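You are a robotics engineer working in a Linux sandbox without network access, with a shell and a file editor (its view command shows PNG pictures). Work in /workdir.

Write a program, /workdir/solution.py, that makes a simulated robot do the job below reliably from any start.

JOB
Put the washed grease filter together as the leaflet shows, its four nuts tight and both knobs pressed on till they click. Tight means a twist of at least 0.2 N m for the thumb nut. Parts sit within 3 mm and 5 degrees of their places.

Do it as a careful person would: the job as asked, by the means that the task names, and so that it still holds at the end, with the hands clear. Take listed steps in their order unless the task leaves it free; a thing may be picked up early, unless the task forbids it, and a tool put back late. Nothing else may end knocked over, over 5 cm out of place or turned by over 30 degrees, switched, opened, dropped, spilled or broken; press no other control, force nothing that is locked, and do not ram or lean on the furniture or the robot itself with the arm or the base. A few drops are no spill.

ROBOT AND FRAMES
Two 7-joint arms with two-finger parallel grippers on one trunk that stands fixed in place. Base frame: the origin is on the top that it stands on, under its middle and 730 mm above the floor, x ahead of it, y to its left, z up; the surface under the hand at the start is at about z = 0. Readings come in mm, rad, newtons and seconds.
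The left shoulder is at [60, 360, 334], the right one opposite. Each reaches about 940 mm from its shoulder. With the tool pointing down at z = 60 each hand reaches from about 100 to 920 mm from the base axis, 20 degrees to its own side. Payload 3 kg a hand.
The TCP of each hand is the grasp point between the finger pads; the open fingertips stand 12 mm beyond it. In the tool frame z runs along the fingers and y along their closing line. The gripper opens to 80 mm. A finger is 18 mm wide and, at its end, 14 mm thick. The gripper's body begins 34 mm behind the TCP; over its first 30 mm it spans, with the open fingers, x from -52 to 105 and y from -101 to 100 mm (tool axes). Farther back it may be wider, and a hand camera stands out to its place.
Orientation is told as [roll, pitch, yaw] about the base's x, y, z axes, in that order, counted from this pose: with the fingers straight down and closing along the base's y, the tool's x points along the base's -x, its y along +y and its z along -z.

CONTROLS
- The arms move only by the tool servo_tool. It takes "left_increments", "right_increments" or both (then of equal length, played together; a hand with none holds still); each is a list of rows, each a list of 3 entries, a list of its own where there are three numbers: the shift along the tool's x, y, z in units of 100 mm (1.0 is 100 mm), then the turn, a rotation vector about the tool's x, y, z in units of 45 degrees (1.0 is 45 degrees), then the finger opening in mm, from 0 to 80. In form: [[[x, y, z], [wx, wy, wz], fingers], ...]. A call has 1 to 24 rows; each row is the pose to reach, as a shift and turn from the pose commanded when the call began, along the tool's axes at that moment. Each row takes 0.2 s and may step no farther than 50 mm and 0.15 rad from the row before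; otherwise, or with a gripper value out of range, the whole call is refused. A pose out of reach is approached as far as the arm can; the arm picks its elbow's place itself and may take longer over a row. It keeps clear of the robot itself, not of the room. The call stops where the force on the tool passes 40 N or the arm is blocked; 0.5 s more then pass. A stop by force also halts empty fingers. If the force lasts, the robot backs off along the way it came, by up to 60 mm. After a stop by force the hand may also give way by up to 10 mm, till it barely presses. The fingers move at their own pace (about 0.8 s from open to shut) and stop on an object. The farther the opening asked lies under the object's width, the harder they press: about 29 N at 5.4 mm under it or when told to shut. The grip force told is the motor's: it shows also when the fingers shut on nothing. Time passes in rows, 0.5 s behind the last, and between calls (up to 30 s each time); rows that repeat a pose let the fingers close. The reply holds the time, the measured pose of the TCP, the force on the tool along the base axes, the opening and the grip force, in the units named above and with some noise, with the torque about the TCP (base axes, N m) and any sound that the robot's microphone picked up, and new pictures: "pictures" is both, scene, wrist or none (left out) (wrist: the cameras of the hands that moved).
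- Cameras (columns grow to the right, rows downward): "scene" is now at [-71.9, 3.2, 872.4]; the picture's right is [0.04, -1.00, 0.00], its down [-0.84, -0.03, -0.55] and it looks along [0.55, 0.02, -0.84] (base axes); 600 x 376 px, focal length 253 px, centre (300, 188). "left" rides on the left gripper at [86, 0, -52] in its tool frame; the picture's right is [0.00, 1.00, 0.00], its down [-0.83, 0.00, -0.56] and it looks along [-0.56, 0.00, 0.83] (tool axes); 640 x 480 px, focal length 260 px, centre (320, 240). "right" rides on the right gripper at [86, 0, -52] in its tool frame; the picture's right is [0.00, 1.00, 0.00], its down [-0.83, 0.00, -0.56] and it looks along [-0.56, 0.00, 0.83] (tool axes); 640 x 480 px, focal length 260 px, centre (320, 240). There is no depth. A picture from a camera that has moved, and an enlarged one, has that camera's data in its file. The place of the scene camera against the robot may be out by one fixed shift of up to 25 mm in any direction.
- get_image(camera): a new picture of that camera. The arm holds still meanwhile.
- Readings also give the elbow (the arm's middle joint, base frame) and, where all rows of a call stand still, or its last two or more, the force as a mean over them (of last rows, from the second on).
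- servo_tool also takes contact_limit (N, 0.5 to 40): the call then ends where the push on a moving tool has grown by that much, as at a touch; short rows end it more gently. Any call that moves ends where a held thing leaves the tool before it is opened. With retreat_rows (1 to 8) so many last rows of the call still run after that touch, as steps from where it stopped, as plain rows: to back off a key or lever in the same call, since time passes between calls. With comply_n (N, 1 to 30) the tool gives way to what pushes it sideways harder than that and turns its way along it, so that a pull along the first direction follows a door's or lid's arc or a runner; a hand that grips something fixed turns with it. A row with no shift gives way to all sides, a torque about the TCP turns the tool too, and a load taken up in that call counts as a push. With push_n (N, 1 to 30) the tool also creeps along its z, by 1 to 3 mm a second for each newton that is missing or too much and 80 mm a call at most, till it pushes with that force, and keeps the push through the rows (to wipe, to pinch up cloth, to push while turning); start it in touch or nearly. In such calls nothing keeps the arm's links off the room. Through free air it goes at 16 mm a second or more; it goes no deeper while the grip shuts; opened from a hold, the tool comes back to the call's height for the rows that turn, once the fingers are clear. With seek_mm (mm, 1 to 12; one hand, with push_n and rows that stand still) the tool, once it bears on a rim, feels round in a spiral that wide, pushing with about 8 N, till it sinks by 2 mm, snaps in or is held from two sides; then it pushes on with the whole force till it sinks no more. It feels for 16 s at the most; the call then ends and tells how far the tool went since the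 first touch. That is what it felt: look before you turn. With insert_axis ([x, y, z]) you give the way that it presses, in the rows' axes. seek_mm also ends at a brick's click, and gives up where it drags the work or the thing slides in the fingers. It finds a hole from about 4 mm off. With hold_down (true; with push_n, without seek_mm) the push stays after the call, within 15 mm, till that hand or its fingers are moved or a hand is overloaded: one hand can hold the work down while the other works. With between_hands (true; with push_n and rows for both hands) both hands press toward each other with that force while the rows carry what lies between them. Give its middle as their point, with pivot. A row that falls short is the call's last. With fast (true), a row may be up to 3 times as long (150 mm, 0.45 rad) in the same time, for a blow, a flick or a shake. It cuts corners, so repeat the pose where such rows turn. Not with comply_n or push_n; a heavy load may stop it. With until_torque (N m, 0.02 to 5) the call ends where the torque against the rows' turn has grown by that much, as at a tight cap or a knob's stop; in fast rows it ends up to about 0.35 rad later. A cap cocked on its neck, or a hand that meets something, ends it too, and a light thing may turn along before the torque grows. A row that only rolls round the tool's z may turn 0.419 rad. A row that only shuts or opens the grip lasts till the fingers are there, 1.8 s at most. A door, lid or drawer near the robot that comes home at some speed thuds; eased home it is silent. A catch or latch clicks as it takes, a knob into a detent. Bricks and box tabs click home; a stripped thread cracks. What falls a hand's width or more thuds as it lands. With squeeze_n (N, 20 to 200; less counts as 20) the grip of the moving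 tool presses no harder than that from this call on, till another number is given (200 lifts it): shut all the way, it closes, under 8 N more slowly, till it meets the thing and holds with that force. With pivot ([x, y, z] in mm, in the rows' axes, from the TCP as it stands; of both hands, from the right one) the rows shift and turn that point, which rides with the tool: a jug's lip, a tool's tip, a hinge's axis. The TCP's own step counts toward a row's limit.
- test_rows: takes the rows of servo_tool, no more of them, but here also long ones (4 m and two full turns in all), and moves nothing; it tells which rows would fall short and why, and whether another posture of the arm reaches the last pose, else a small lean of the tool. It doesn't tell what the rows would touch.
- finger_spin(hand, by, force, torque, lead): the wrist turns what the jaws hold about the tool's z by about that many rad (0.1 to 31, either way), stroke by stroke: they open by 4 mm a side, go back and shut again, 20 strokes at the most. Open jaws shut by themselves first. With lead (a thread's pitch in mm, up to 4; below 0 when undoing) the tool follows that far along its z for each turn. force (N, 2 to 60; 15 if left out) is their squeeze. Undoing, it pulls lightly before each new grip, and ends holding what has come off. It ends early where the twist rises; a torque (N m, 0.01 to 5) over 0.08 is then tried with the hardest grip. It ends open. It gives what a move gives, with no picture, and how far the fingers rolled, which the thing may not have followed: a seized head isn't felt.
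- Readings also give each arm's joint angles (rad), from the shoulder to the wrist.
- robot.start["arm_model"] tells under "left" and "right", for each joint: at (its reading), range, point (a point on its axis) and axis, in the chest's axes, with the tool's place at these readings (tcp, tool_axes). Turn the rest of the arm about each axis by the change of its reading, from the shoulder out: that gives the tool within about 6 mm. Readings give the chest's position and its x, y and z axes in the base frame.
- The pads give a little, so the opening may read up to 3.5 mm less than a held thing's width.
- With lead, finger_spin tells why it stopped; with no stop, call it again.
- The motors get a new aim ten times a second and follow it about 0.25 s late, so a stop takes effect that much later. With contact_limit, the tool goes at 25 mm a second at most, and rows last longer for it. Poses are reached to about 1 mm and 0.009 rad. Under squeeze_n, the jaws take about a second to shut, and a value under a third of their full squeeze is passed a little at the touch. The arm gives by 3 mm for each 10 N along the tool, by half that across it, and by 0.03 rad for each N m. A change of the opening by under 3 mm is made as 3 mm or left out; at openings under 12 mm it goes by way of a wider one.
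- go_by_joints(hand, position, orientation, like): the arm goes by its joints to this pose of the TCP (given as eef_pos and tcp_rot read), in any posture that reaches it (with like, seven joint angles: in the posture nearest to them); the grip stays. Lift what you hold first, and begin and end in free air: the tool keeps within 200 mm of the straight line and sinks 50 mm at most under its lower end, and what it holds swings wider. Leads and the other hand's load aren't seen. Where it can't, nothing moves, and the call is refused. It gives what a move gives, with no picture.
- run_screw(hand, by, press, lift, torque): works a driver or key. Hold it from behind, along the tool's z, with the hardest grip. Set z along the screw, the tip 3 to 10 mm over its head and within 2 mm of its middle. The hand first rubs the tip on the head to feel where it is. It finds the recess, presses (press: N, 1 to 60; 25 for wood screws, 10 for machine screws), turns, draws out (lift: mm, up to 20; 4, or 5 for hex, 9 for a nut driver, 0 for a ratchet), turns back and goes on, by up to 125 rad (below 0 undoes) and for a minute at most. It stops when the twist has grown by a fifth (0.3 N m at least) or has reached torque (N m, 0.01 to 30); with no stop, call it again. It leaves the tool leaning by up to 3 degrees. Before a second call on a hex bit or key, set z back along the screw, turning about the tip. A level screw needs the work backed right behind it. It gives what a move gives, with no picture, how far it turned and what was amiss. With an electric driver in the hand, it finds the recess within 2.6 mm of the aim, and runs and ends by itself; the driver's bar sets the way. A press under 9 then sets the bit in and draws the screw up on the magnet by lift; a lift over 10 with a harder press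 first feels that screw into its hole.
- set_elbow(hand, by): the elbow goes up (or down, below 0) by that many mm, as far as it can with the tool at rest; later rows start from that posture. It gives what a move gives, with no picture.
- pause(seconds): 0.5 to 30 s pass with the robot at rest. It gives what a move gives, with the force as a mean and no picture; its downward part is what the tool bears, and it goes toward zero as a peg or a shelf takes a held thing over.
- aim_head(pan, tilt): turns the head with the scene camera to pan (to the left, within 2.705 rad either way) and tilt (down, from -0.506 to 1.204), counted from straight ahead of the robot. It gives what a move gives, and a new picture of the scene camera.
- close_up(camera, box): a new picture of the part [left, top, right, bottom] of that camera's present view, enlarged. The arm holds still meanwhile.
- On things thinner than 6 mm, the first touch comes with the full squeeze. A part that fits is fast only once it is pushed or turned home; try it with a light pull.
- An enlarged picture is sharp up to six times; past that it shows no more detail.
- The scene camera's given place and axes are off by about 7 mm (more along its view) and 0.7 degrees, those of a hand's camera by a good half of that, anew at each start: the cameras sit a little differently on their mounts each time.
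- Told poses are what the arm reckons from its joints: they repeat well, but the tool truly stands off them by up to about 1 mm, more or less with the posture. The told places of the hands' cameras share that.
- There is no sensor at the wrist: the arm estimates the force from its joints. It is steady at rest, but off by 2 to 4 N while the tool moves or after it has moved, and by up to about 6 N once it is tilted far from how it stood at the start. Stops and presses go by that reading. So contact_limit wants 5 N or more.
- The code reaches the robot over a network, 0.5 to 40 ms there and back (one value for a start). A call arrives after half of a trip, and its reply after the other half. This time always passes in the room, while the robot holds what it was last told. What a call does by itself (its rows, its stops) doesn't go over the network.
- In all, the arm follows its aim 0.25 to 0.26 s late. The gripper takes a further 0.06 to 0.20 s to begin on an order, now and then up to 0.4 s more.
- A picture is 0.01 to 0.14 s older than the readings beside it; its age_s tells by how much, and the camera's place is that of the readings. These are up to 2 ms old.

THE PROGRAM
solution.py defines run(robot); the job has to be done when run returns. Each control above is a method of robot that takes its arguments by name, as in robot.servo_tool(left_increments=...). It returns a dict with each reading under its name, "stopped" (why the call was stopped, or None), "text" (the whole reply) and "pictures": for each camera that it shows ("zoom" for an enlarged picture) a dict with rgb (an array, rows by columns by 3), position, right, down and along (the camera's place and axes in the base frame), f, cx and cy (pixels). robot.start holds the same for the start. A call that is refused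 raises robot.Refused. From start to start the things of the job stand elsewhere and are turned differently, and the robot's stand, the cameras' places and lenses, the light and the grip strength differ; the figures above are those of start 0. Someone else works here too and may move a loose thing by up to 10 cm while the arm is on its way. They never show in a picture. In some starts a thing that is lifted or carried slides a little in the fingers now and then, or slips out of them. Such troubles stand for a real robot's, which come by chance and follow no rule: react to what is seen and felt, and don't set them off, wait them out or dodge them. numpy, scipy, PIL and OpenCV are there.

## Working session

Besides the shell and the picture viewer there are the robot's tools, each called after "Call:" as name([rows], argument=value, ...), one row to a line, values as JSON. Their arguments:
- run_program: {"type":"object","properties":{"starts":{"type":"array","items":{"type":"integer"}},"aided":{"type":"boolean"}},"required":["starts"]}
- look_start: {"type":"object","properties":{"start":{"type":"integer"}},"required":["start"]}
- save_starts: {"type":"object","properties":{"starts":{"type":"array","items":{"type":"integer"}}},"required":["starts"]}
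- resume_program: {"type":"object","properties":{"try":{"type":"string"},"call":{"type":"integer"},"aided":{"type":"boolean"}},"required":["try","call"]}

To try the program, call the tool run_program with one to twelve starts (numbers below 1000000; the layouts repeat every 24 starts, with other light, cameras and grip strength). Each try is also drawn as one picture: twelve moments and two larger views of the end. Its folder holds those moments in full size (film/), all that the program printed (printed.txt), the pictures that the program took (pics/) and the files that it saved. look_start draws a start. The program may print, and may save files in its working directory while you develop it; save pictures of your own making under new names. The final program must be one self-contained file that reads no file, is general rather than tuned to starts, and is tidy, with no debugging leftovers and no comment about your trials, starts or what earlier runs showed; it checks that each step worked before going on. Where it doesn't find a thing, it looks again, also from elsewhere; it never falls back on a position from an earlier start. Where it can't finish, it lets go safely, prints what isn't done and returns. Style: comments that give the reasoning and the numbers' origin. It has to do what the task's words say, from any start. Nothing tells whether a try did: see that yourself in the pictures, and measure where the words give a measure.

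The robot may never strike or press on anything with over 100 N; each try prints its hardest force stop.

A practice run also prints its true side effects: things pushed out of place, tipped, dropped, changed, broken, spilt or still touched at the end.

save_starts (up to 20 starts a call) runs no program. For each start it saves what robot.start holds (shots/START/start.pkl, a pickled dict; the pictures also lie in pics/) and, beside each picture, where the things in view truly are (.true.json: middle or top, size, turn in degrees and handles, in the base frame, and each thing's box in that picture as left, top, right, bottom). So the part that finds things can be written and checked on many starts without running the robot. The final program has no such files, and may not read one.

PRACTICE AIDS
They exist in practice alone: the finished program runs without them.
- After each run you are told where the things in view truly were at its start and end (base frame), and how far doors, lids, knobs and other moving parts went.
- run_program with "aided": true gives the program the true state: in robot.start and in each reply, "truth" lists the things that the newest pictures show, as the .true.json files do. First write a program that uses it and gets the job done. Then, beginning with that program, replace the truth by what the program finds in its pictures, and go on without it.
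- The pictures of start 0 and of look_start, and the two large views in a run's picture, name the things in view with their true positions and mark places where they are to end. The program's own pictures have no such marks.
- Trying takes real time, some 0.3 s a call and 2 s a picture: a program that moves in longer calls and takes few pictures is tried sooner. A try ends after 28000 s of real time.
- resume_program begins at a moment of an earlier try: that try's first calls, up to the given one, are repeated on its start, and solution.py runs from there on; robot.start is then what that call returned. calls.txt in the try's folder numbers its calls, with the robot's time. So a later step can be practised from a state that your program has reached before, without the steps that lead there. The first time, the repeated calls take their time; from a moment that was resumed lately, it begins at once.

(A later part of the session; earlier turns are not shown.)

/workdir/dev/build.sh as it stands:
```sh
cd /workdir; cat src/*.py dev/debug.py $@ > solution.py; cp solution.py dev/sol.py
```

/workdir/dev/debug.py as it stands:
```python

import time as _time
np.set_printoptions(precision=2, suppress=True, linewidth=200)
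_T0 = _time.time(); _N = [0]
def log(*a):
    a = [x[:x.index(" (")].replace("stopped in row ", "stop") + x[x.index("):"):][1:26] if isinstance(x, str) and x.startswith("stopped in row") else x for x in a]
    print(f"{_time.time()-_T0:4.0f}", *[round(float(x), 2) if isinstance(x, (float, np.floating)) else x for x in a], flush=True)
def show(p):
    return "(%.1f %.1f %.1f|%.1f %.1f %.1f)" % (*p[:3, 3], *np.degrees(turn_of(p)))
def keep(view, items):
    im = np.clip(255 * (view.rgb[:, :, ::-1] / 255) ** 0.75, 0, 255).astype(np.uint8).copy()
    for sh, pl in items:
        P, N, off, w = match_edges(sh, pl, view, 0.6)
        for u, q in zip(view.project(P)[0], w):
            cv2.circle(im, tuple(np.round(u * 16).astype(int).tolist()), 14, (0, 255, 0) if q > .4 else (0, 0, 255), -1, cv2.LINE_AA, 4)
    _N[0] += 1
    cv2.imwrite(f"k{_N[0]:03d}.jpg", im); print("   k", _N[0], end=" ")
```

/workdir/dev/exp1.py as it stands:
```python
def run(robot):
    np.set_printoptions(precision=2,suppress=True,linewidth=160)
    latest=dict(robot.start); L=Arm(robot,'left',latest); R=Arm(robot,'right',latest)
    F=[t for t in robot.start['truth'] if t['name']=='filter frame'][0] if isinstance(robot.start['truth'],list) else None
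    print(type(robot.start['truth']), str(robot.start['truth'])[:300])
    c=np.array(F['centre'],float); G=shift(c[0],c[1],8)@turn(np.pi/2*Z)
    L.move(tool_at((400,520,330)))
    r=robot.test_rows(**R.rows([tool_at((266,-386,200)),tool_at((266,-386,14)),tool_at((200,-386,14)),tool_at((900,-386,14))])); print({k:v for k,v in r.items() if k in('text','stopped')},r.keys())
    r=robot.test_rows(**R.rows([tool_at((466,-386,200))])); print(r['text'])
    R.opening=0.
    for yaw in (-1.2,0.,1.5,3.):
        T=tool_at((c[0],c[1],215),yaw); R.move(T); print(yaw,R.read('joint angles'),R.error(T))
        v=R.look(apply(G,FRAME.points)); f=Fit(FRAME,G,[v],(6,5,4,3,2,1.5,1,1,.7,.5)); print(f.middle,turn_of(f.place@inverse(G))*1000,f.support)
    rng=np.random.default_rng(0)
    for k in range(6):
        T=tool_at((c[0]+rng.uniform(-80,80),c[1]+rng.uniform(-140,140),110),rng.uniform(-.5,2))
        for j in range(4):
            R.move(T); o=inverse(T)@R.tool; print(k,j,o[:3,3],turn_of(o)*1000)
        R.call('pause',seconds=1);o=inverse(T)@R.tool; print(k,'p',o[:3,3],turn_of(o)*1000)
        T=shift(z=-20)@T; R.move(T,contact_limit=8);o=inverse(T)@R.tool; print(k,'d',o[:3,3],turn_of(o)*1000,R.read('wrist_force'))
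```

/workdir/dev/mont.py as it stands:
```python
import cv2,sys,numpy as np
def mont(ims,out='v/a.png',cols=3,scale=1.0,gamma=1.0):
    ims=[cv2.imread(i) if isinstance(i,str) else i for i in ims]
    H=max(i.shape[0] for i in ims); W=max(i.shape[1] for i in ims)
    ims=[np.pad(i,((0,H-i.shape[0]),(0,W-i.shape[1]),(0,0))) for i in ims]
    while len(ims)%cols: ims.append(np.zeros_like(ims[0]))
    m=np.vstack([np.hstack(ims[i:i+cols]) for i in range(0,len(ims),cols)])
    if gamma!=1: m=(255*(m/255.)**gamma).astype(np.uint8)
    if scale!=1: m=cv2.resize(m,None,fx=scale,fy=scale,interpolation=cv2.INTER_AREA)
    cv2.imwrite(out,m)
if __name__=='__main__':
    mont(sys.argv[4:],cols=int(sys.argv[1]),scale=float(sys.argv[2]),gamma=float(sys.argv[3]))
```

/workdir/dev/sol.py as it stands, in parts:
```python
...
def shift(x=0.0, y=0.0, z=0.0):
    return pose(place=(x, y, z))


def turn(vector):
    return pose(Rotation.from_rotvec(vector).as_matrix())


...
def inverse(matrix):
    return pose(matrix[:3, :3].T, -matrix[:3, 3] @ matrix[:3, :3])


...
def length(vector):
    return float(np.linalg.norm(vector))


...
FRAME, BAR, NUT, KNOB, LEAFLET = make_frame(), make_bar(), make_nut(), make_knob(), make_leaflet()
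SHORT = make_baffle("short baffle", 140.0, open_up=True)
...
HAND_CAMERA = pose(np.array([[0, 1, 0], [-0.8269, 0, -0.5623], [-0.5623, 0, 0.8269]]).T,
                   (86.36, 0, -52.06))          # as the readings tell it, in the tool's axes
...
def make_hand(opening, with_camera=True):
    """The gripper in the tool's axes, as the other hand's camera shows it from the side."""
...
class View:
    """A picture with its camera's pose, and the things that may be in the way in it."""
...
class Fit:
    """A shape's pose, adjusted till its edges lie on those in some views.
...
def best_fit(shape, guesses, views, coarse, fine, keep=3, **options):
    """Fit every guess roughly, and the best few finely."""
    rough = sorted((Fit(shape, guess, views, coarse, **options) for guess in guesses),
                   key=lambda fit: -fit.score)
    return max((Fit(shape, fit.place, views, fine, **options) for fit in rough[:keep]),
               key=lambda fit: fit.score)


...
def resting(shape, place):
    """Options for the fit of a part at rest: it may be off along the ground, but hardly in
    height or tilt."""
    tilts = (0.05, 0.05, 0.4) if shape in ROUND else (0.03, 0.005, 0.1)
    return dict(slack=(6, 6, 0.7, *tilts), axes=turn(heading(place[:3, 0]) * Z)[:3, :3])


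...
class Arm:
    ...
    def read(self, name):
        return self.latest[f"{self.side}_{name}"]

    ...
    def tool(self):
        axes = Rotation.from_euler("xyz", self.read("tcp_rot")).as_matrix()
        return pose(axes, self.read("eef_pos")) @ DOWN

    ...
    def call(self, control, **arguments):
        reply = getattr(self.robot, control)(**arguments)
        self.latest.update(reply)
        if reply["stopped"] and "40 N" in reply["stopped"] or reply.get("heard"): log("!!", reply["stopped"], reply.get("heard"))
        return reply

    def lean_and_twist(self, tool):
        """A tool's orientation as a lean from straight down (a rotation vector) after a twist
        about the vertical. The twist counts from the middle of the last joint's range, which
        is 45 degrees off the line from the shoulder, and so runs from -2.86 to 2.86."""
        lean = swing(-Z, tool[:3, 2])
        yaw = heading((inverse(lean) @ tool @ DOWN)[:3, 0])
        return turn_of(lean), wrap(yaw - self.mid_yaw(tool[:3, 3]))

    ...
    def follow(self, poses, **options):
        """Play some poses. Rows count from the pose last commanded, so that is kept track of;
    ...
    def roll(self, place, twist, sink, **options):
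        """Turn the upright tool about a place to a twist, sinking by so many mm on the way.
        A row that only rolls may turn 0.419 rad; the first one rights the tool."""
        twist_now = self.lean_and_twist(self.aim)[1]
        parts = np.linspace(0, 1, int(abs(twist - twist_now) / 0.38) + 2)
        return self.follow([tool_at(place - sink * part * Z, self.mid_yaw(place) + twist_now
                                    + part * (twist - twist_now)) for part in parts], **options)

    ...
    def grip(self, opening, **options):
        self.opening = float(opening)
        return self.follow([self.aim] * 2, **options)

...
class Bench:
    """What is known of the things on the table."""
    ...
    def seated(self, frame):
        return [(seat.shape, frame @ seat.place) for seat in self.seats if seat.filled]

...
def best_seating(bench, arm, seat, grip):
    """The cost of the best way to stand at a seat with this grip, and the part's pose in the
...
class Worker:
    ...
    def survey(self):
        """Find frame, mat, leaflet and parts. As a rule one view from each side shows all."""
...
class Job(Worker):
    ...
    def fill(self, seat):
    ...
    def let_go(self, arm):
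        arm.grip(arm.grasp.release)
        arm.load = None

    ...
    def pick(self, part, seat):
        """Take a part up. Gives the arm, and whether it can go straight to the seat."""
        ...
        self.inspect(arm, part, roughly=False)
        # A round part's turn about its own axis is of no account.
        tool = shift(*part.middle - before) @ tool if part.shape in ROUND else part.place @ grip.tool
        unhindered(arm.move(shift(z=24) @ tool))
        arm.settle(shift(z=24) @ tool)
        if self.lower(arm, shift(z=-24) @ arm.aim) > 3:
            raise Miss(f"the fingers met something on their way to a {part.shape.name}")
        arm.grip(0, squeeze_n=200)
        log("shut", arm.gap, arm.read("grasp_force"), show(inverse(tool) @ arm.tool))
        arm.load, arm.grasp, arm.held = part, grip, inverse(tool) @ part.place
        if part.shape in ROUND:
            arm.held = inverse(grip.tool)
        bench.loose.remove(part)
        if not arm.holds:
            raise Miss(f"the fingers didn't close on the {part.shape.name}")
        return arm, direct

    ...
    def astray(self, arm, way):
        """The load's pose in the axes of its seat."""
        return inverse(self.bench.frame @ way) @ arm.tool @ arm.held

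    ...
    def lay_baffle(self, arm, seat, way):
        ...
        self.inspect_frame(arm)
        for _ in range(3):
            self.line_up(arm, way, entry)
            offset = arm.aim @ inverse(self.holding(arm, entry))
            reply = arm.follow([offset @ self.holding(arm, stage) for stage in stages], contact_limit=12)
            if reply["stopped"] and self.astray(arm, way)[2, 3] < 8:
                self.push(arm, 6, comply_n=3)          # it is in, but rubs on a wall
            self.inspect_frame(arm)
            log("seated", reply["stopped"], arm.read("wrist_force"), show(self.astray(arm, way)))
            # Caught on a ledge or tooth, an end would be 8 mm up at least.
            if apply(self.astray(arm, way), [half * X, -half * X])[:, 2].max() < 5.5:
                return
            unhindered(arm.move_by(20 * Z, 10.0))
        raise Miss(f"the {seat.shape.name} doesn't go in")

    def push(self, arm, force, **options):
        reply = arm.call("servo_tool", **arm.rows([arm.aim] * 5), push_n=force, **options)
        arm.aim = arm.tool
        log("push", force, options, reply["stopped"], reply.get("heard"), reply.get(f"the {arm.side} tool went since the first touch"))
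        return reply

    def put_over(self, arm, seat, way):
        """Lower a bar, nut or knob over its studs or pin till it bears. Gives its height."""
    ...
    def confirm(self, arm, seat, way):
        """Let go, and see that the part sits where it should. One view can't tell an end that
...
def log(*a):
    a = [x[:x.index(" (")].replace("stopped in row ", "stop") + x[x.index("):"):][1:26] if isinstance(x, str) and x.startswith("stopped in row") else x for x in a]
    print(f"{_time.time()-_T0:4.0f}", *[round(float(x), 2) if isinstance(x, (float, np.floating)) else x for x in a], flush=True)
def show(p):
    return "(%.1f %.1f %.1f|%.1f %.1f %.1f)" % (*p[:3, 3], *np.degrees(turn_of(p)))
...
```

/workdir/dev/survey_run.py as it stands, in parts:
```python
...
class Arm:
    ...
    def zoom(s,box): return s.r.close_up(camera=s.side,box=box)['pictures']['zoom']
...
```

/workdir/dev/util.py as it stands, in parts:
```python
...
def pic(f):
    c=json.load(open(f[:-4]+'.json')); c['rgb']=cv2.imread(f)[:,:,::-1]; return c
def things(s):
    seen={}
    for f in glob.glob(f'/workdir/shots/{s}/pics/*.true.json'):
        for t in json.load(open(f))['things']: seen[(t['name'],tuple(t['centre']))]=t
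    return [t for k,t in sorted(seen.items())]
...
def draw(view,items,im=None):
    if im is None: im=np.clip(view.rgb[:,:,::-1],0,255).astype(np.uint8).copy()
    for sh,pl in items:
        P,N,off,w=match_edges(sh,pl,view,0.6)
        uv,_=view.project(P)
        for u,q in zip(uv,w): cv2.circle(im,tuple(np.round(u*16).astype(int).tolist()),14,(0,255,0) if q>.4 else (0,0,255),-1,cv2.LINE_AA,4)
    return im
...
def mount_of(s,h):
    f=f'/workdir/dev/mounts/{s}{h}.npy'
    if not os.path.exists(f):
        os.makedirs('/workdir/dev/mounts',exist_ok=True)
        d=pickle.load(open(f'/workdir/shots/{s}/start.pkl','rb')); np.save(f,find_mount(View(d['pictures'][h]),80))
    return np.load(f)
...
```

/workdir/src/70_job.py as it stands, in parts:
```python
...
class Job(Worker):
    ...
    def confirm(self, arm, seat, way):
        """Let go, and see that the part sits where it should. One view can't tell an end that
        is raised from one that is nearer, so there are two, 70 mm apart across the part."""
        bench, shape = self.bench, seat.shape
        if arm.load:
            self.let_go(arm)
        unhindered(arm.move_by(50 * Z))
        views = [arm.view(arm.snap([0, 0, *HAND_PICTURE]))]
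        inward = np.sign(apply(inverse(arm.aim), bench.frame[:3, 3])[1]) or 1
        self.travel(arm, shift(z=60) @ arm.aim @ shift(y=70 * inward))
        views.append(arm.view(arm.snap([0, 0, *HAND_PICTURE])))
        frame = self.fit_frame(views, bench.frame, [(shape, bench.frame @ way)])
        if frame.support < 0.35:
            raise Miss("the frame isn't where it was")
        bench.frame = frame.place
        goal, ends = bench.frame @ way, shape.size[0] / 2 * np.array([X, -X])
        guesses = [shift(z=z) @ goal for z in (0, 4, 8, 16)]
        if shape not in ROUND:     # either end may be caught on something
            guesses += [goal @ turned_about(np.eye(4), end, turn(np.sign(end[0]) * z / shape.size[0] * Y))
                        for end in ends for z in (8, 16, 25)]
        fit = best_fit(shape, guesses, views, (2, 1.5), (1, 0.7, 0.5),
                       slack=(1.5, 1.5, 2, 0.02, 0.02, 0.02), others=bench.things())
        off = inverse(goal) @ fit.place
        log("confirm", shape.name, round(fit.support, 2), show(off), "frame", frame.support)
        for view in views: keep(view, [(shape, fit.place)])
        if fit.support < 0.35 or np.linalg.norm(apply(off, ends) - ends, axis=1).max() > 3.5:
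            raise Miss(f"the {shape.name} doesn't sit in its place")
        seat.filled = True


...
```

Call:
resume_program(try="015_start1", call=245)

```text
start 1: the program ran to its end; ended at 599 s after 101 calls; force stops 1, the hardest at 40 N; side effects: none; picture: runs/022_start1/film.png
truly, at the start (base frame, mm): filter frame middle [437.0, 18.0, 37.0], turned 90.0 degrees; short baffle middle [622.0, -429.0, 16.0], turned 3.0 degrees; short baffle middle [590.0, -212.0, 16.0], turned 135.0 degrees; short baffle middle [498.0, -240.0, 16.0], turned -180.0 degrees; short baffle middle [432.0, -240.0, 16.0], turned -180.0 degrees; short baffle middle [351.0, -277.0, 16.0], turned 174.0 degrees; long baffle middle [595.0, 290.0, 16.0], turned -180.0 degrees; long baffle middle [525.0, 290.0, 16.0], turned -180.0 degrees; long baffle middle [455.0, 290.0, 16.0], turned -180.0 degrees; long baffle middle [385.0, 289.0, 16.0], turned -180.0 degrees; clamp bar middle [632.0, 19.0, 18.0], turned 90.0 degrees; clamp bar middle [576.0, 18.0, 18.0], turned 90.0 degrees; lifting knob middle [461.0, -349.0, 20.0], turned -44.0 degrees; lifting knob middle [427.0, -419.0, 20.0], turned -34.0 degrees; thumb nut middle [395.0, 466.0, 16.0], turned 117.0 degrees; thumb nut middle [659.0, 286.0, 16.0], turned -155.0 degrees
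truly, at the end (base frame, mm): filter frame middle [436.0, 18.0, 37.0], turned 90.0 degrees; short baffle middle [436.0, 19.0, 24.0], turned -90.0 degrees; short baffle middle [435.0, 130.0, 24.0], turned 90.0 degrees; short baffle middle [435.0, -37.0, 24.0], turned 90.0 degrees; short baffle middle [437.0, -93.0, 24.0], turned 90.0 degrees; short baffle middle [435.0, 74.0, 24.0], turned 91.0 degrees; long baffle middle [436.0, 46.0, 32.0], turned -90.0 degrees; long baffle middle [437.0, -10.0, 32.0], turned -90.0 degrees; long baffle middle [436.0, -66.0, 32.0], turned -90.0 degrees; long baffle middle [436.0, 102.0, 32.0], turned -90.0 degrees; clamp bar middle [510.0, 18.0, 50.0], turned 91.0 degrees; clamp bar middle [362.0, 18.0, 50.0], turned 90.0 degrees; lifting knob middle [461.0, -349.0, 20.0], turned -44.0 degrees; lifting knob middle [427.0, -419.0, 20.0], turned -34.0 degrees; thumb nut middle [361.0, 159.0, 57.0], turned 118.0 degrees; thumb nut middle [659.0, 286.0, 16.0], turned -155.0 degrees
  13 untwisted [0.2, 0.0, -0.1, 2.0, 0.0, 1.1, 0.0] (0.3 0.1 -0.0|-0.2 -0.0 -0.0)
  47 parts k0.3(459 -350) k0.3(424 -422) t0.2(690 218)
  60 parts t0.7(328 418) t0.7(394 466) t0.7(659 285) t0.7(647 431) k0.4(688 -332) k0.3(459 -350)
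  88 inspect thumb nut 0.7 (329.5 419.1 8.6|0.2 -2.0 1.3) was (327.9 418.8 8.2|0.2 2.1 -0.6)
   k 1   89 pick left False (0.5 -0.0 14.8|0.1 10.0 -1.3) 39.0
  92 inspect thumb nut 0.78 (328.3 419.1 9.9|2.3 -2.1 2.2) was (329.1 419.1 8.6|-0.0 0.0 1.3)
   k 2   98 shut 24.9 44.9 (-0.5 0.2 0.3|0.0 0.0 -0.1)
 101 load 0.85 (1.8 -0.1 -0.1|-0.1 1.0 -0.0) in hand (-0.0 -0.1 14.6| gap 24.9
   k 3  102 aside (636.7 17.4 22.9|-15.7 0.0 179.3) part (639.3 17.5 8.5|1.5 -0.1 -178.7)
 131 inspect thumb nut 0.68 (396.0 466.4 8.5|1.3 -1.4 -0.9) was (395.1 466.4 8.2|2.0 -0.7 0.7)
   k 4  133 pick left True (0.0 0.0 14.5|-0.0 -0.0 -120.0) 39.0
 135 inspect thumb nut 0.72 (396.1 466.4 9.6|-1.9 -1.4 -0.2) was (395.7 466.1 8.5|-0.0 0.0 -0.9)
   k 5  144 shut 24.4 44.8 (0.8 -0.2 -0.5|-0.0 0.1 0.2)
 156 load 0.79 (-0.1 -0.0 -0.1|-0.0 0.3 -0.0) in hand (0.0 -0.0 14.4|- gap 24.4
   k 6  156 frame 0.71 139 (0.6 -0.1 2.8|-0.1 -0.1 0.1) q3 0.17 elbow 648
   k 7  160 load 0.74 (0.5 -0.3 -0.2|-0.1 0.2 0.0) in hand (0.5 -0.3 14.2|- gap 24.4
   k 8  164 lowered [-0.2, -0.2, 0.1] (-0.1 0.4 16.5|0.1 -0.1 -0.1)
 169 !! stop5: the force on the tool p None
 169 push 8 {'seek_mm': 4} stop5: the force on the tool p None None
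 169 nut (-0.3 1.0 7.0|0.1 -0.1 -0.1)
 184 stroke 5.2 24.9 [-2.0, -7.3, 2.4] (362.1 157.4 71.4|-0.1 0.2 131.8) None
 204 stroke 10.4 24.9 [1.0, -0.8, -0.3] (361.0 158.0 70.5|-0.1 0.1 132.3) None
 221 stroke 15.6 24.9 [0.6, -1.7, 0.0] (361.2 158.1 69.2|-0.1 -0.1 132.4) None
 239 stroke 20.8 24.9 [-0.3, -1.0, -0.1] (361.1 158.1 68.6|-0.1 0.1 132.2) None
 260 stroke 26.0 25.2 [-0.8, -0.2, 0.4] (361.1 157.9 67.6|-0.2 -0.2 132.1) None
 278 stroke 31.2 25.2 [-1.0, 0.0, 0.9] (361.0 158.5 66.7|0.1 -0.0 132.1) None
 298 stroke 36.4 25.2 [-0.6, -0.4, 0.6] (361.4 158.0 65.8|-0.1 0.1 132.3) None
 317 stroke 41.6 25.5 [-0.1, -4.0, 0.0] (361.8 157.8 65.5|-0.1 0.1 132.2) None
 331 stroke 42.4 25.2 [0.0, -1.9, -0.5] (361.5 158.4 65.6|-0.0 0.1 25.9) stop4: the torque grew by the 
 360 spin None 3.0 None (361.4 158.6 65.6|-0.3 0.3 138.0)
 381 spin None 3.0 None (361.1 158.6 66.3|0.1 -0.1 137.8)
 411 spin None 3.0 None (361.6 158.0 66.1|-0.1 0.1 137.9)
 433 spin None 3.0 None (360.4 158.4 65.7|0.2 -0.1 138.2)
MISS the thumb nut doesn't come tight
```

```bash
cd /workdir; cat > dev/r4.py <<'E'
def run(robot):
    job = Job(robot)
    for seat in job.bench.seats[:11]: seat.filled = True
    job.survey()
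    seat = job.bench.seats[11]
    part = min((p for p in job.bench.loose if p.shape is NUT), key=lambda p: length(p.middle - (659, 286, 20)))
    job.bench.loose = [p for p in job.bench.loose if p is part or p.shape is not NUT]
    arm, direct = job.pick(part, seat)
    way = best_seating(job.bench, arm, seat, arm.grasp)[1]
    if job.put_over(arm, seat, way) > 10:
        r = job.push(arm, 5, seek_mm=2); print(r["text"][:600])
    log("nut", show(job.astray(arm, way)), arm.read("wrist_force"))
    axis = arm.tool[:3, 3].copy(); low = axis[2] - job.astray(arm, way)[2, 3]
    job.let_go(arm)
    def tq(): return arm.read("torque")[2]
    for k in range(10):
        arm.opening = 33.; arm.roll(axis, 2.6, 0); t0 = tq()
        arm.grip(0, squeeze_n=20)
        r = arm.roll(axis, -2.6, min(axis[2] - low, 0.83), until_torque=0.12)
        log(k, r["stopped"], arm.lean_and_twist(arm.tool)[1], t0, tq(), arm.read("wrist_force"), arm.gap, arm.read("grasp_force"), axis - arm.tool[:3, 3])
        force = np.array(arm.read("wrist_force")) * (1, 1, 0)
        axis = np.r_[axis[:2], max(arm.tool[2, 3], low)] + 0.12 * force * (length(force) > 5)
        if r["stopped"] and k > 4: break
        arm.grip(33)
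    arm.call("pause", seconds=0.5); log("held", tq())
    for squeeze in (20, 26, 200):
        arm.grip(33); arm.roll(axis, 1.0, 0); arm.call("pause", seconds=0.5); log("open", tq())
        arm.grip(0, squeeze_n=squeeze); arm.call("pause", seconds=0.5); log("shut", tq(), arm.gap, arm.read("grasp_force"))
        out = []
        for k in range(8):
            r = arm.follow([arm.aim @ turn(0.035 * Z)] * 3); out.append(round(tq(), 2))
            if r.get("heard"): break
        log(squeeze, out, arm.gap)
        r = arm.follow([arm.aim @ turn(0.05 * k * Z) for k in range(1, 12)], until_torque=0.1); log("on", r["stopped"], tq(), arm.gap)
    arm.grip(33); arm.roll(axis, 1.0, 0); arm.grip(0, squeeze_n=26); t0 = tq()
    r = arm.follow([arm.aim @ turn(0.05 * k * Z) for k in range(1, 20)], until_torque=0.3); log("until", r["stopped"], t0, tq(), arm.gap); print(r["text"][:900])
    arm.call("pause", seconds=0.5); log("held", tq())
    arm.grip(33); log("open", tq())
    job.confirm(arm, seat, way)
    for seat in job.bench.seats[15:]:
        job.fill(seat)
E
sh dev/build.sh dev/r4.py; python3 -c "import solution"
```

```text
(no output)
```

Call:
resume_program(try="015_start1", call=245)

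```text
start 1: the program crashed; ended at 547 s after 111 calls; force stops 0; side effects: none; picture: runs/023_start1/film.png
truly, at the start (base frame, mm): filter frame middle [437.0, 18.0, 37.0], turned 90.0 degrees; short baffle middle [622.0, -429.0, 16.0], turned 3.0 degrees; short baffle middle [590.0, -212.0, 16.0], turned 135.0 degrees; short baffle middle [498.0, -240.0, 16.0], turned -180.0 degrees; short baffle middle [432.0, -240.0, 16.0], turned -180.0 degrees; short baffle middle [351.0, -277.0, 16.0], turned 174.0 degrees; long baffle middle [595.0, 290.0, 16.0], turned -180.0 degrees; long baffle middle [525.0, 290.0, 16.0], turned -180.0 degrees; long baffle middle [455.0, 290.0, 16.0], turned -180.0 degrees; long baffle middle [385.0, 289.0, 16.0], turned -180.0 degrees; clamp bar middle [632.0, 19.0, 18.0], turned 90.0 degrees; clamp bar middle [576.0, 18.0, 18.0], turned 90.0 degrees; lifting knob middle [461.0, -349.0, 20.0], turned -44.0 degrees; lifting knob middle [427.0, -419.0, 20.0], turned -34.0 degrees; thumb nut middle [395.0, 466.0, 16.0], turned 117.0 degrees; thumb nut middle [659.0, 286.0, 16.0], turned -155.0 degrees
truly, at the end (base frame, mm): filter frame middle [437.0, 18.0, 37.0], turned 90.0 degrees; short baffle middle [437.0, 18.0, 24.0], turned -90.0 degrees; short baffle middle [435.0, 130.0, 24.0], turned 90.0 degrees; short baffle middle [436.0, -38.0, 24.0], turned 90.0 degrees; short baffle middle [437.0, -94.0, 24.0], turned 90.0 degrees; short baffle middle [436.0, 74.0, 24.0], turned 90.0 degrees; long baffle middle [437.0, 45.0, 32.0], turned -90.0 degrees; long baffle middle [437.0, -10.0, 32.0], turned -90.0 degrees; long baffle middle [436.0, -66.0, 32.0], turned -90.0 degrees; long baffle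 middle [437.0, 102.0, 32.0], turned -90.0 degrees; clamp bar middle [511.0, 17.0, 50.0], turned 91.0 degrees; clamp bar middle [363.0, 18.0, 50.0], turned 90.0 degrees; lifting knob middle [461.0, -349.0, 20.0], turned -44.0 degrees; lifting knob middle [427.0, -419.0, 20.0], turned -34.0 degrees; thumb nut middle [395.0, 466.0, 16.0], turned 117.0 degrees; thumb nut middle [362.0, 158.0, 60.0], turned -37.0 degrees
2|0.0 -0.1 0.1)
 117 nut (-0.2 -0.2 7.2|0.0 -0.1 0.1) [-1.3, -0.1, 1.8]
 126 0 stop3: the torque grew by the  2.46 0.12 0.02 [-0.6, -1.1, 0.0] 25.5 17.6 [-0.3 -0.3  0.3]
 136 1 stop12: the torque grew by the  -0.81 0.1 0.29 [0.6, -0.8, 0.1] 25.2 16.8 [0.4 0.8 0.8]
 150 2 None -2.6 0.24 0.21 [-4.7, 0.5, 1.9] 25.5 16.4 [0.5 0.1 0.8]
 174 3 stop15: the torque grew by the  -2.4 0.08 0.1 [-0.8, -0.7, -0.4] 25.2 17.4 [0.1 0.3 1.1]
 190 4 stop5: the torque grew by the  1.48 0.02 0.18 [-0.8, 0.0, 1.0] 25.2 17.5 [-0.4  0.4  0.4]
 210 5 stop11: the torque grew by the  -0.51 0.05 0.25 [0.4, -0.2, 0.9] 24.9 17.6 [0.1 0.6 0.8]
 214 held 0.25
 221 open 0.08
 228 shut 0.1 25.2 16.5
 257 20 [0.16, 0.19, 0.07, 0.13, 0.1, 0.08, 0.08, 0.17] 25.2
 270 on None 0.05 25.2
 275 open -0.05
 282 shut -0.08 25.5 26.4
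 311 26 [0.02, 0.06, 0.1, 0.13, 0.09, 0.09, 0.13, 0.13] 25.5
 322 on None 0.11 25.5
 328 open 0.07
 335 shut 0.03 24.6 45.2
 366 200 [-0.08, 0.02, -0.02, -0.07, -0.04, -0.06, -0.03, -0.07] 24.6
 371 on stop3: the torque grew by the  0.09 24.6
 395 until None 0.16 0.04 25.2
time_s: 542.5
left_eef_pos: [362.1, 158.1, 66.8]
left_tcp_rot: [0.0, -0.002, -1.319]
left_wrist_force: [-0.7, 0.0, -0.1]
left_torque: [-0.04, -0.01, 0.04]
left_finger_gap: 25.2
left_grasp_force: 26.8
left_joint angles: [0.216, 0.143, 0.312, 2.82, -0.234, 0.188, -0.564]
left_elbow: [175.0, 309.0, 636.0]
right_eef_pos: [500.0, -330.0, 409.5]
right_tcp_rot: [-0.002, 0.3, 0.0]
right_wrist_force: [-0.1, -0.7, 0.3]
right_torque: [0.29, -0.05, -0.18]
right_finger_gap: 80.1
right_grasp_force: 0.0
right_joint angles: [0.188, -0.176, -0.119, 2.025, 0.0, 1.592, 0.075]
right_elbow: [87.1, -365.2, 660.2]
left joints allow a turn about the tool's z of: [3.665, -3.665]
chest position: [-0.1, 0.0, 333.9]
chest axes: [[1.0, 0.0, 0.0], [0.0, 1.0, 0.0], [0.0, 0.0, 1.0]]
head pan, tilt: [-0.042, 1.014]
 398 held 0.02
 400 open 0.03
 407 confirm thumb nut 0.66 (-0.5 -0.1 5.7|-0.6 -0.3 0.0) frame 0.61
   k 6    k 7 Traceback (most recent call last):
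  File "<frozen runpy>", line 203, in _run_module_as_main
  File "<frozen runpy>", line 88, in _run_code
  File "solution.py", line 1806, in run
    job.confirm(arm, seat, way)
    ~~~~~~~~~~~^^^^^^^^^^^^^^^^
  File "solution.py", line 1739, in confirm
    raise Miss(f"the {shape.name} doesn't sit in its place")
<run_path>.Miss: the thumb nut doesn't sit in its place
```

```bash
cd /workdir; head -20 runs/023_start1/printed.txt | cut -c1-330; python3 dev/mont.py 2 1 1 runs/023_start1/k007.jpg runs/023_start1/k008.jpg; ls runs/023_start1 runs/023_start1/pics | tail -30 | tr '\n' ' '
```

```text
  13 untwisted [0.2, 0.0, -0.1, 2.0, 0.0, 1.1, 0.0] (0.3 0.1 -0.0|-0.2 -0.0 -0.0)
  48 parts k0.4(425 -420) k0.2(462 -351) t0.2(690 217)
  63 parts t0.8(394 465) t0.7(328 418) t0.7(658 285) t0.6(647 431) k0.4(425 -420) k0.3(687 -332)
  91 inspect thumb nut 0.69 (658.8 285.4 8.5|1.0 0.9 1.9) was (659.0 285.7 8.1|1.0 -0.7 -0.2)
   k 1   92 pick left True (0.0 0.0 14.5|0.0 0.0 15.0) 39.0
  94 inspect thumb nut 0.8 (659.3 285.4 9.4|2.0 -2.6 2.1) was (658.9 285.2 8.5|-0.0 -0.0 1.9)
   k 2   99 shut 24.9 44.5 (-0.2 0.2 -0.2|-0.2 -0.1 -0.0)
 107 load 0.77 (0.7 -0.0 -0.2|-0.3 -1.2 -0.0) in hand (0.4 0.1 14.3|-0 gap 24.9
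   k 3  107 frame 0.72 133 (1.1 -0.5 1.9|-0.1 -0.3 0.0) q3 0.32 elbow 648
   k 4  110 load 0.76 (0.4 -0.1 -0.0|-0.2 0.3 -0.0) in hand (1.0 -0.0 14.3|- gap 24.9
   k 5  117 lowered [-1.3, -0.1, 1.8] (-0.2 -0.2 7.2|0.0 -0.1 0.1)
 117 nut (-0.2 -0.2 7.2|0.0 -0.1 0.1) [-1.3, -0.1, 1.8]
 126 0 stop3: the torque grew by the  2.46 0.12 0.02 [-0.6, -1.1, 0.0] 25.5 17.6 [-0.3 -0.3  0.3]
 136 1 stop12: the torque grew by the  -0.81 0.1 0.29 [0.6, -0.8, 0.1] 25.2 16.8 [0.4 0.8 0.8]
 150 2 None -2.6 0.24 0.21 [-4.7, 0.5, 1.9] 25.5 16.4 [0.5 0.1 0.8]
 174 3 stop15: the torque grew by the  -2.4 0.08 0.1 [-0.8, -0.7, -0.4] 25.2 17.4 [0.1 0.3 1.1]
 190 4 stop5: the torque grew by the  1.48 0.02 0.18 [-0.8, 0.0, 1.0] 25.2 17.5 [-0.4  0.4  0.4]
 210 5 stop11: the torque grew by the  -0.51 0.05 0.25 [0.4, -0.2, 0.9] 24.9 17.6 [0.1 0.6 0.8]
 214 held 0.25
 221 open 0.08
286_zoom.json 286_zoom.png 287_zoom.json 287_zoom.png 288_zoom.json 288_zoom.png 289_zoom.json 289_zoom.png 291_zoom.json 291_zoom.png 292_zoom.json 292_zoom.png 293_zoom.json 293_zoom.png 294_zoom.json 294_zoom.png 298_zoom.json 298_zoom.png 301_zoom.json 301_zoom.png 308_zoom.json 308_zoom.png 309_zoom.json 309_zoom.png 312_zoom.json 312_zoom.png 395_zoom.json 395_zoom.png 397_zoom.json 397_zoom.png [ WARN:0@0.009] global loadsave.cpp:275 findDecoder imread_('runs/023_start1/k008.jpg'): can't open/read file: check file path/integrity
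Traceback (most recent call last):
  File "/workdir/dev/mont.py", line 12, in <module>
    mont(sys.argv[4:],cols=int(sys.argv[1]),scale=float(sys.argv[2]),gamma=float(sys.argv[3]))
    ~~~~^^^^^^^^^^^^^^^^^^^^^^^^^^^^^^^^^^^^^^^^^^^^^^^^^^^^^^^^^^^^^^^^^^^^^^^^^^^^^^^^^^^^^^
  File "/workdir/dev/mont.py", line 4, in mont
    H=max(i.shape[0] for i in ims); W=max(i.shape[1] for i in ims)
  File "/workdir/dev/mont.py", line 4, in <genexpr>
    H=max(i.shape[0] for i in ims); W=max(i.shape[1] for i in ims)
          ^^^^^^^
AttributeError: 'NoneType' object has no attribute 'shape'
```

```bash
cd /workdir; python3 dev/mont.py 2 1 1 runs/023_start1/k006.jpg runs/023_start1/k007.jpg
```

```text
(no output)
```

View /workdir/v/a.png

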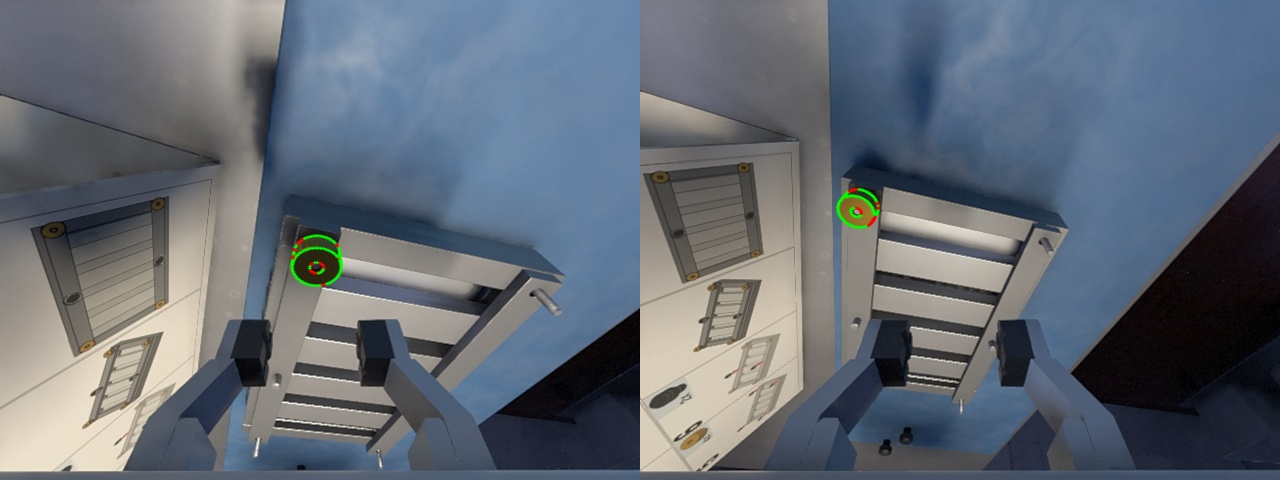

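```bash
cd /workdir/dev; cat > t8.py <<'E'
from util import *
vs=[]
for k in (395,397):
    v=View(pic(f'/workdir/runs/023_start1/pics/{k}_zoom.png'),mount_of(1,'left')); v.screens=[(make_hand(33,False),v.told@inverse(HAND_CAMERA))]; vs.append(v)
b=Bench()
for s in b.seats[:11]: s.filled=True
for z0 in (8,10):
  for sl in ((4,4,1,.004,.004,.02),(4,4,3,.004,.004,.02),(4,4,3,.02,.02,.02)):
    g=shift(437,18,z0)@turn(np.pi/2*Z)
    f=Fit(FRAME,g,vs,(3,2,1.2,.8,.6),sl,b.seated(g))
    goal=f.place@b.seats[11].place
    n=best_fit(NUT,[shift(z=z)@goal for z in (0,4,8)],vs,(2,1.5),(1,.7,.5),slack=(1.5,1.5,2,.02,.02,.02))
    print(z0,sl[2:4],round(f.support,2),round(f.score),show(f.place),'nut',show(n.place),show(inverse(goal)@n.place))
mont([draw(v,[(FRAME,f.place)]) for v in vs],'/workdir/v/a.png',2)
E
python3 t8.py
```

```text
8 (1, 0.004) 0.52 101 (436.9 16.6 7.1|0.0 -0.2 90.3) nut (362.1 158.9 53.4|0.5 0.3 90.3) (0.7 0.0 5.0|0.6 0.1 -0.0)
8 (3, 0.004) 0.51 100 (436.9 16.6 7.1|0.0 -0.2 90.2) nut (362.1 158.9 53.4|0.5 0.3 90.2) (0.7 0.1 5.0|0.6 0.0 -0.0)
8 (3, 0.02) 0.53 108 (436.9 16.8 7.1|-0.2 -0.5 90.3) nut (362.2 158.8 53.4|0.3 0.2 90.3) (0.6 -0.4 5.4|0.8 0.1 -0.0)
10 (1, 0.004) 0.5 91 (436.9 16.7 7.8|-0.2 0.1 90.2) nut (362.1 158.8 53.4|0.4 0.4 90.2) (0.2 0.3 5.2|0.6 -0.2 0.0)
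10 (3, 0.004) 0.5 90 (437.0 16.1 7.7|-0.2 0.1 90.3) nut (362.1 158.8 53.4|0.4 0.4 90.3) (0.9 0.1 5.4|0.6 -0.2 0.0)
10 (3, 0.02) 0.52 98 (437.0 16.2 7.5|-0.4 0.1 90.3) nut (362.1 158.8 53.3|0.3 0.4 90.3) (0.7 -0.0 5.9|0.6 -0.3 0.0)
```

View /workdir/v/a.png

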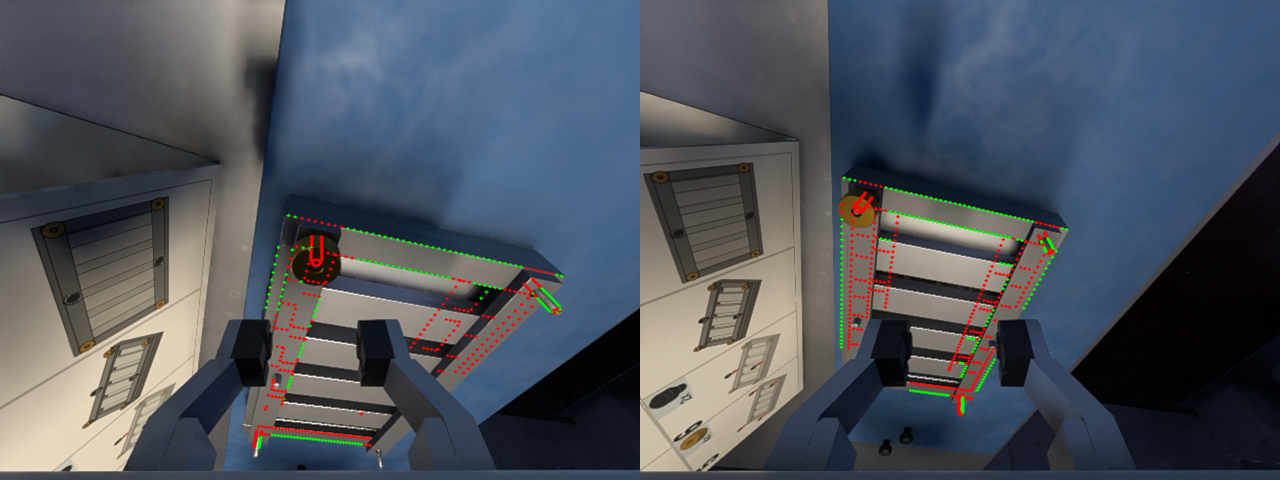

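```bash
cd /workdir; sed -i 's/axis=1).max() > 3.5:/axis=1).max() > 4.5:/' src/70_job.py; python3 - <<'E'
s=open('/workdir/dev/r4.py').read()
s=s.replace("until_torque=0.12)","until_torque=0.3)").replace("if r[\"stopped\"] and k > 4: break","if r[\"stopped\"] and k > 6 or k == 8: break")
s=s.replace('; print(r["text"][:900])','').replace('; print(r["text"][:600])','')
s=s.replace("for k in range(8):","for k in range(6):")
open('/workdir/dev/r4.py','w').write(s)
E
sh dev/build.sh dev/r4.py; python3 -c "import solution"
```

```text
(no output)
```

Call:
resume_program(try="015_start1", call=245)

```text
start 1: the program crashed; ended at 599 s after 130 calls; force stops 0; side effects: none; picture: runs/024_start1/film.png
truly, at the start (base frame, mm): filter frame middle [437.0, 18.0, 37.0], turned 90.0 degrees; short baffle middle [622.0, -429.0, 16.0], turned 3.0 degrees; short baffle middle [590.0, -212.0, 16.0], turned 135.0 degrees; short baffle middle [498.0, -240.0, 16.0], turned -180.0 degrees; short baffle middle [432.0, -240.0, 16.0], turned -180.0 degrees; short baffle middle [351.0, -277.0, 16.0], turned 174.0 degrees; long baffle middle [595.0, 290.0, 16.0], turned -180.0 degrees; long baffle middle [525.0, 290.0, 16.0], turned -180.0 degrees; long baffle middle [455.0, 290.0, 16.0], turned -180.0 degrees; long baffle middle [385.0, 289.0, 16.0], turned -180.0 degrees; clamp bar middle [632.0, 19.0, 18.0], turned 90.0 degrees; clamp bar middle [576.0, 18.0, 18.0], turned 90.0 degrees; lifting knob middle [461.0, -349.0, 20.0], turned -44.0 degrees; lifting knob middle [427.0, -419.0, 20.0], turned -34.0 degrees; thumb nut middle [395.0, 466.0, 16.0], turned 117.0 degrees; thumb nut middle [659.0, 286.0, 16.0], turned -155.0 degrees
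truly, at the end (base frame, mm): filter frame middle [436.0, 18.0, 37.0], turned 90.0 degrees; short baffle middle [437.0, 18.0, 24.0], turned -90.0 degrees; short baffle middle [435.0, 130.0, 24.0], turned 90.0 degrees; short baffle middle [436.0, -38.0, 24.0], turned 90.0 degrees; short baffle middle [437.0, -94.0, 24.0], turned 90.0 degrees; short baffle middle [436.0, 74.0, 24.0], turned 91.0 degrees; long baffle middle [437.0, 45.0, 32.0], turned -90.0 degrees; long baffle middle [437.0, -10.0, 32.0], turned -90.0 degrees; long baffle middle [436.0, -66.0, 32.0], turned -90.0 degrees; long baffle middle [437.0, 102.0, 32.0], turned -90.0 degrees; clamp bar middle [510.0, 17.0, 50.0], turned 91.0 degrees; clamp bar middle [362.0, 18.0, 50.0], turned 90.0 degrees; lifting knob middle [461.0, -349.0, 20.0], turned -44.0 degrees; lifting knob middle [484.0, -415.0, 22.0], turned -40.0 degrees; thumb nut middle [395.0, 466.0, 16.0], turned 117.0 degrees; thumb nut middle [362.0, 158.0, 57.0], turned 34.0 degrees
0.3 -0.2 -0.4|-0.1 0.5 -0.0) in hand (0.9 0.0 13.7|-0 gap 24.9
   k 5  139 lowered [-1.1, -0.1, -2.4] (0.1 0.1 7.2|0.2 0.2 -0.1)
 139 nut (0.1 0.1 7.2|0.2 0.2 -0.1) [-1.1, -0.1, -2.4]
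 165 0 None -2.6 0.19 -0.01 [-3.1, 0.1, 1.1] 25.5 17.7 [ 0.7 -0.1  0. ]
 197 1 None -2.6 -0.08 0.04 [-3.6, 0.2, -0.1] 25.5 17.6 [0.8 0.  0.5]
 224 2 None -2.61 0.05 0.09 [-3.0, -0.9, 1.3] 25.5 16.1 [ 0.8 -0.4  0.5]
 251 3 None -2.6 0.11 -0.02 [-4.7, 0.1, 1.9] 25.5 17.1 [ 0.8  0.  -0.3]
 280 4 None -2.6 0.12 0.13 [-3.3, -0.7, 0.4] 25.5 16.6 [ 0.8 -0.3  0. ]
 311 5 None -2.6 0.09 0.02 [-0.3, -5.2, 0.6] 24.9 17.7 [-0.2  0.8  0.4]
 347 6 None -2.6 0.03 0.17 [-2.0, 0.7, -0.6] 24.9 16.2 [ 0.36 -0.32  0.3 ]
 387 7 None -2.59 0.11 0.12 [-1.2, 0.9, 0.8] 24.9 17.5 [-0.04  0.18 -0.1 ]
 407 8 stop3: the torque grew by the  2.05 0.1 0.09 [-1.9, -0.1, 0.2] 25.2 17.5 [ 0.26 -0.42 -0.5 ]
 411 held 0.07
 418 open 0.12
 427 shut 0.27 24.9 17.6
 456 20 [0.2, 0.12, 0.12, 0.23, 0.08, 0.15] 25.5
 460 on stop2: the torque grew by the  0.09 25.5
 465 open 0.19
 475 shut 0.31 24.9 26.2
 503 26 [0.4, 0.32, 0.42, 0.25, 0.34, 0.28] 25.2
 506 on stop2: the torque grew by the  -0.21 25.2
 512 open 0.09
 520 shut 0.13 24.4 44.9
 545 200 [0.28, 0.21, 0.26, 0.3, 0.58, 0.31] 24.6
 548 on stop2: the torque grew by the  -0.08 24.9
 559 until stop4: the torque grew by the  0.0 0.03 24.6
 563 held 0.08
 565 open 0.02
 571 confirm thumb nut 0.65 (1.6 -0.7 1.6|0.6 0.6 0.0) frame 0.58
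   k 6    k 7  596 parts k0.7(426 -420) k0.4(686 -28)
 613 inspect knob 0.83 (426.9 -419.9 8.3|0.0 -0.1 -0.1) was (426.1 -420.2 8.0|0.2 0.1 0.0)
   k 8  614 pick right True (0.0 0.0 20.5|0.0 0.0 0.0) 41.0
 617 inspect knob 0.11 (426.4 -419.9 8.2|-0.1 1.3 -0.3) was (426.9 -419.9 8.3|0.0 -0.0 -0.1)
   k 9 Traceback (most recent call last):
  File "<frozen runpy>", line 203, in _run_module_as_main
  File "<frozen runpy>", line 88, in _run_code
  File "solution.py", line 1808, in run
    job.fill(seat)
    ~~~~~~~~^^^^^^
  File "solution.py", line 1472, in fill
    arm, direct = self.pick(part, seat)
                  ~~~~~~~~~^^^^^^^^^^^^
  File "solution.py", line 1532, in pick
    self.inspect(arm, part, roughly=False)
    ~~~~~~~~~~~~^^^^^^^^^^^^^^^^^^^^^^^^^^
  File "solution.py", line 1403, in inspect
    raise Miss(f"a {shape.name} isn't where it was thought to be")
<run_path>.Miss: a knob isn't where it was thought to be
```

```bash
cd /workdir; cut -c1-200 runs/024_start1/printed.txt | head -32
```

```text
  13 untwisted [0.2, 0.0, -0.1, 2.0, 0.0, 1.1, 0.0] (0.3 0.1 -0.0|-0.2 -0.0 -0.0)
  52 parts k0.3(459 -350) k0.3(424 -422) t0.2(690 218)
  69 parts t0.8(394 465) t0.7(328 418) t0.7(658 285) t0.6(647 431) k0.3(459 -350) k0.3(687 -332)
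 101 inspect thumb nut 0.69 (658.8 285.4 8.5|1.0 0.9 1.9) was (659.0 285.7 8.1|1.0 -0.7 -0.2)
   k 1  102 pick left True (0.0 0.0 14.5|0.0 0.0 15.0) 39.0
 104 inspect thumb nut 0.8 (659.3 285.4 9.4|1.8 -2.7 1.8) was (658.9 285.2 8.5|-0.0 -0.0 1.9)
   k 2  112 shut 24.9 44.9 (0.1 -0.4 0.3|-0.2 -0.2 -0.0)
 125 load 0.78 (0.7 0.1 -0.4|-0.2 -0.7 -0.0) in hand (0.5 0.2 14.1|-0 gap 24.9
   k 3  125 frame 0.67 147 (1.2 -0.5 1.8|-0.1 -0.3 0.0) q3 0.32 elbow 648
   k 4  129 load 0.77 (0.3 -0.2 -0.4|-0.1 0.5 -0.0) in hand (0.9 0.0 13.7|-0 gap 24.9
   k 5  139 lowered [-1.1, -0.1, -2.4] (0.1 0.1 7.2|0.2 0.2 -0.1)
 139 nut (0.1 0.1 7.2|0.2 0.2 -0.1) [-1.1, -0.1, -2.4]
 165 0 None -2.6 0.19 -0.01 [-3.1, 0.1, 1.1] 25.5 17.7 [ 0.7 -0.1  0. ]
 197 1 None -2.6 -0.08 0.04 [-3.6, 0.2, -0.1] 25.5 17.6 [0.8 0.  0.5]
 224 2 None -2.61 0.05 0.09 [-3.0, -0.9, 1.3] 25.5 16.1 [ 0.8 -0.4  0.5]
 251 3 None -2.6 0.11 -0.02 [-4.7, 0.1, 1.9] 25.5 17.1 [ 0.8  0.  -0.3]
 280 4 None -2.6 0.12 0.13 [-3.3, -0.7, 0.4] 25.5 16.6 [ 0.8 -0.3  0. ]
 311 5 None -2.6 0.09 0.02 [-0.3, -5.2, 0.6] 24.9 17.7 [-0.2  0.8  0.4]
 347 6 None -2.6 0.03 0.17 [-2.0, 0.7, -0.6] 24.9 16.2 [ 0.36 -0.32  0.3 ]
 387 7 None -2.59 0.11 0.12 [-1.2, 0.9, 0.8] 24.9 17.5 [-0.04  0.18 -0.1 ]
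 407 8 stop3: the torque grew by the  2.05 0.1 0.09 [-1.9, -0.1, 0.2] 25.2 17.5 [ 0.26 -0.42 -0.5 ]
 411 held 0.07
 418 open 0.12
 427 shut 0.27 24.9 17.6
 456 20 [0.2, 0.12, 0.12, 0.23, 0.08, 0.15] 25.5
 460 on stop2: the torque grew by the  0.09 25.5
 465 open 0.19
 475 shut 0.31 24.9 26.2
 503 26 [0.4, 0.32, 0.42, 0.25, 0.34, 0.28] 25.2
 506 on stop2: the torque grew by the  -0.21 25.2
 512 open 0.09
 520 shut 0.13 24.4 44.9
```

```bash
cd /workdir/dev; head -22 ../runs/020_start8/calls.txt | tail -12 | tr '\n' ';'; cat > t9.py <<'E'
from util import *
fs=sorted(glob.glob('/workdir/runs/020_start8/pics/*zoom.png'))[8:11]; print(fs)
ims=[]
for f,gap in zip(fs[:2],(60,16)):
    v=View(pic(f),mount_of(8,'right')); v.screens=[(make_hand(gap,False),v.told@inverse(HAND_CAMERA))]
    g=shift(432.5,-344.9,7.5)@turn(np.pi/2*Z)
    for z in (0,):
      for y in (-4,-2,0,2,4):
        for x in (0,):
          f_=Fit(SHORT,g@shift(x,y,z),[v],(1.5,1.2,.8,.6),**resting(SHORT,g)); print(y,round(f_.support,2),round(f_.score),show(f_.place))
    b=best_fit(SHORT,[g@shift(x,y,z) for x in (-4,0,4) for y in (-4,-2,0,2,4) for z in (-3,0,3)],[v],(1.5,),(1.2,.8,.6),keep=6,slack=(6,6,3,.05,.03,.1),axes=g[:3,:3]); print('free',round(b.support,2),round(b.score),show(b.place))
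    ims.append(draw(v,[(SHORT,b.place)]))
mont(ims,'/workdir/v/a.png',2)
print([ (t['centre'],t.get('turn')) for t in things(8) if 'short' in t['name']])
E
python3 t9.py
```

```text
11 9.1 s close_up;12 39.2 s test_rows;13 42.9 s servo_tool;14 43.0 s close_up;15 44.1 s test_rows;16 45.1 s servo_tool;17 45.1 s close_up;18 45.9 s servo_tool;19 46.6 s servo_tool;20 49.7 s servo_tool;21 51.0 s servo_tool;22 52.0 s servo_tool;['/workdir/runs/020_start8/pics/016_zoom.png', '/workdir/runs/020_start8/pics/020_zoom.png', '/workdir/runs/020_start8/pics/028_zoom.png']
-4 0.22 -19 (436.3 -344.5 7.9|0.3 0.1 89.9)
-2 0.32 4 (434.7 -344.5 7.9|0.2 0.0 89.9)
0 0.57 70 (432.6 -344.4 7.6|-0.9 -1.2 89.9)
2 0.83 136 (430.5 -344.4 7.7|-0.6 -0.8 89.9)
4 0.55 62 (427.9 -344.4 7.7|1.3 1.0 89.9)
free 0.84 138 (430.5 -344.4 7.4|-0.4 -1.1 89.9)
-4 0.25 -12 (436.5 -344.0 7.7|0.1 0.1 90.0)
-2 0.25 -12 (434.5 -344.0 7.6|0.1 0.0 90.0)
0 0.48 40 (432.3 -344.0 7.4|-0.2 -0.2 90.0)
2 0.79 124 (430.3 -344.1 7.5|-0.0 -0.1 90.1)
4 0.5 45 (428.1 -344.0 7.6|0.5 0.5 90.2)
free 0.8 126 (430.3 -343.9 7.7|0.1 -0.5 90.0)
[([364.0, -346.0, 16.0], None), ([430.0, -345.0, 16.0], None), ([531.0, -359.0, 16.0], None), ([577.0, -516.0, 16.0], None), ([628.0, -345.0, 16.0], None)]
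```

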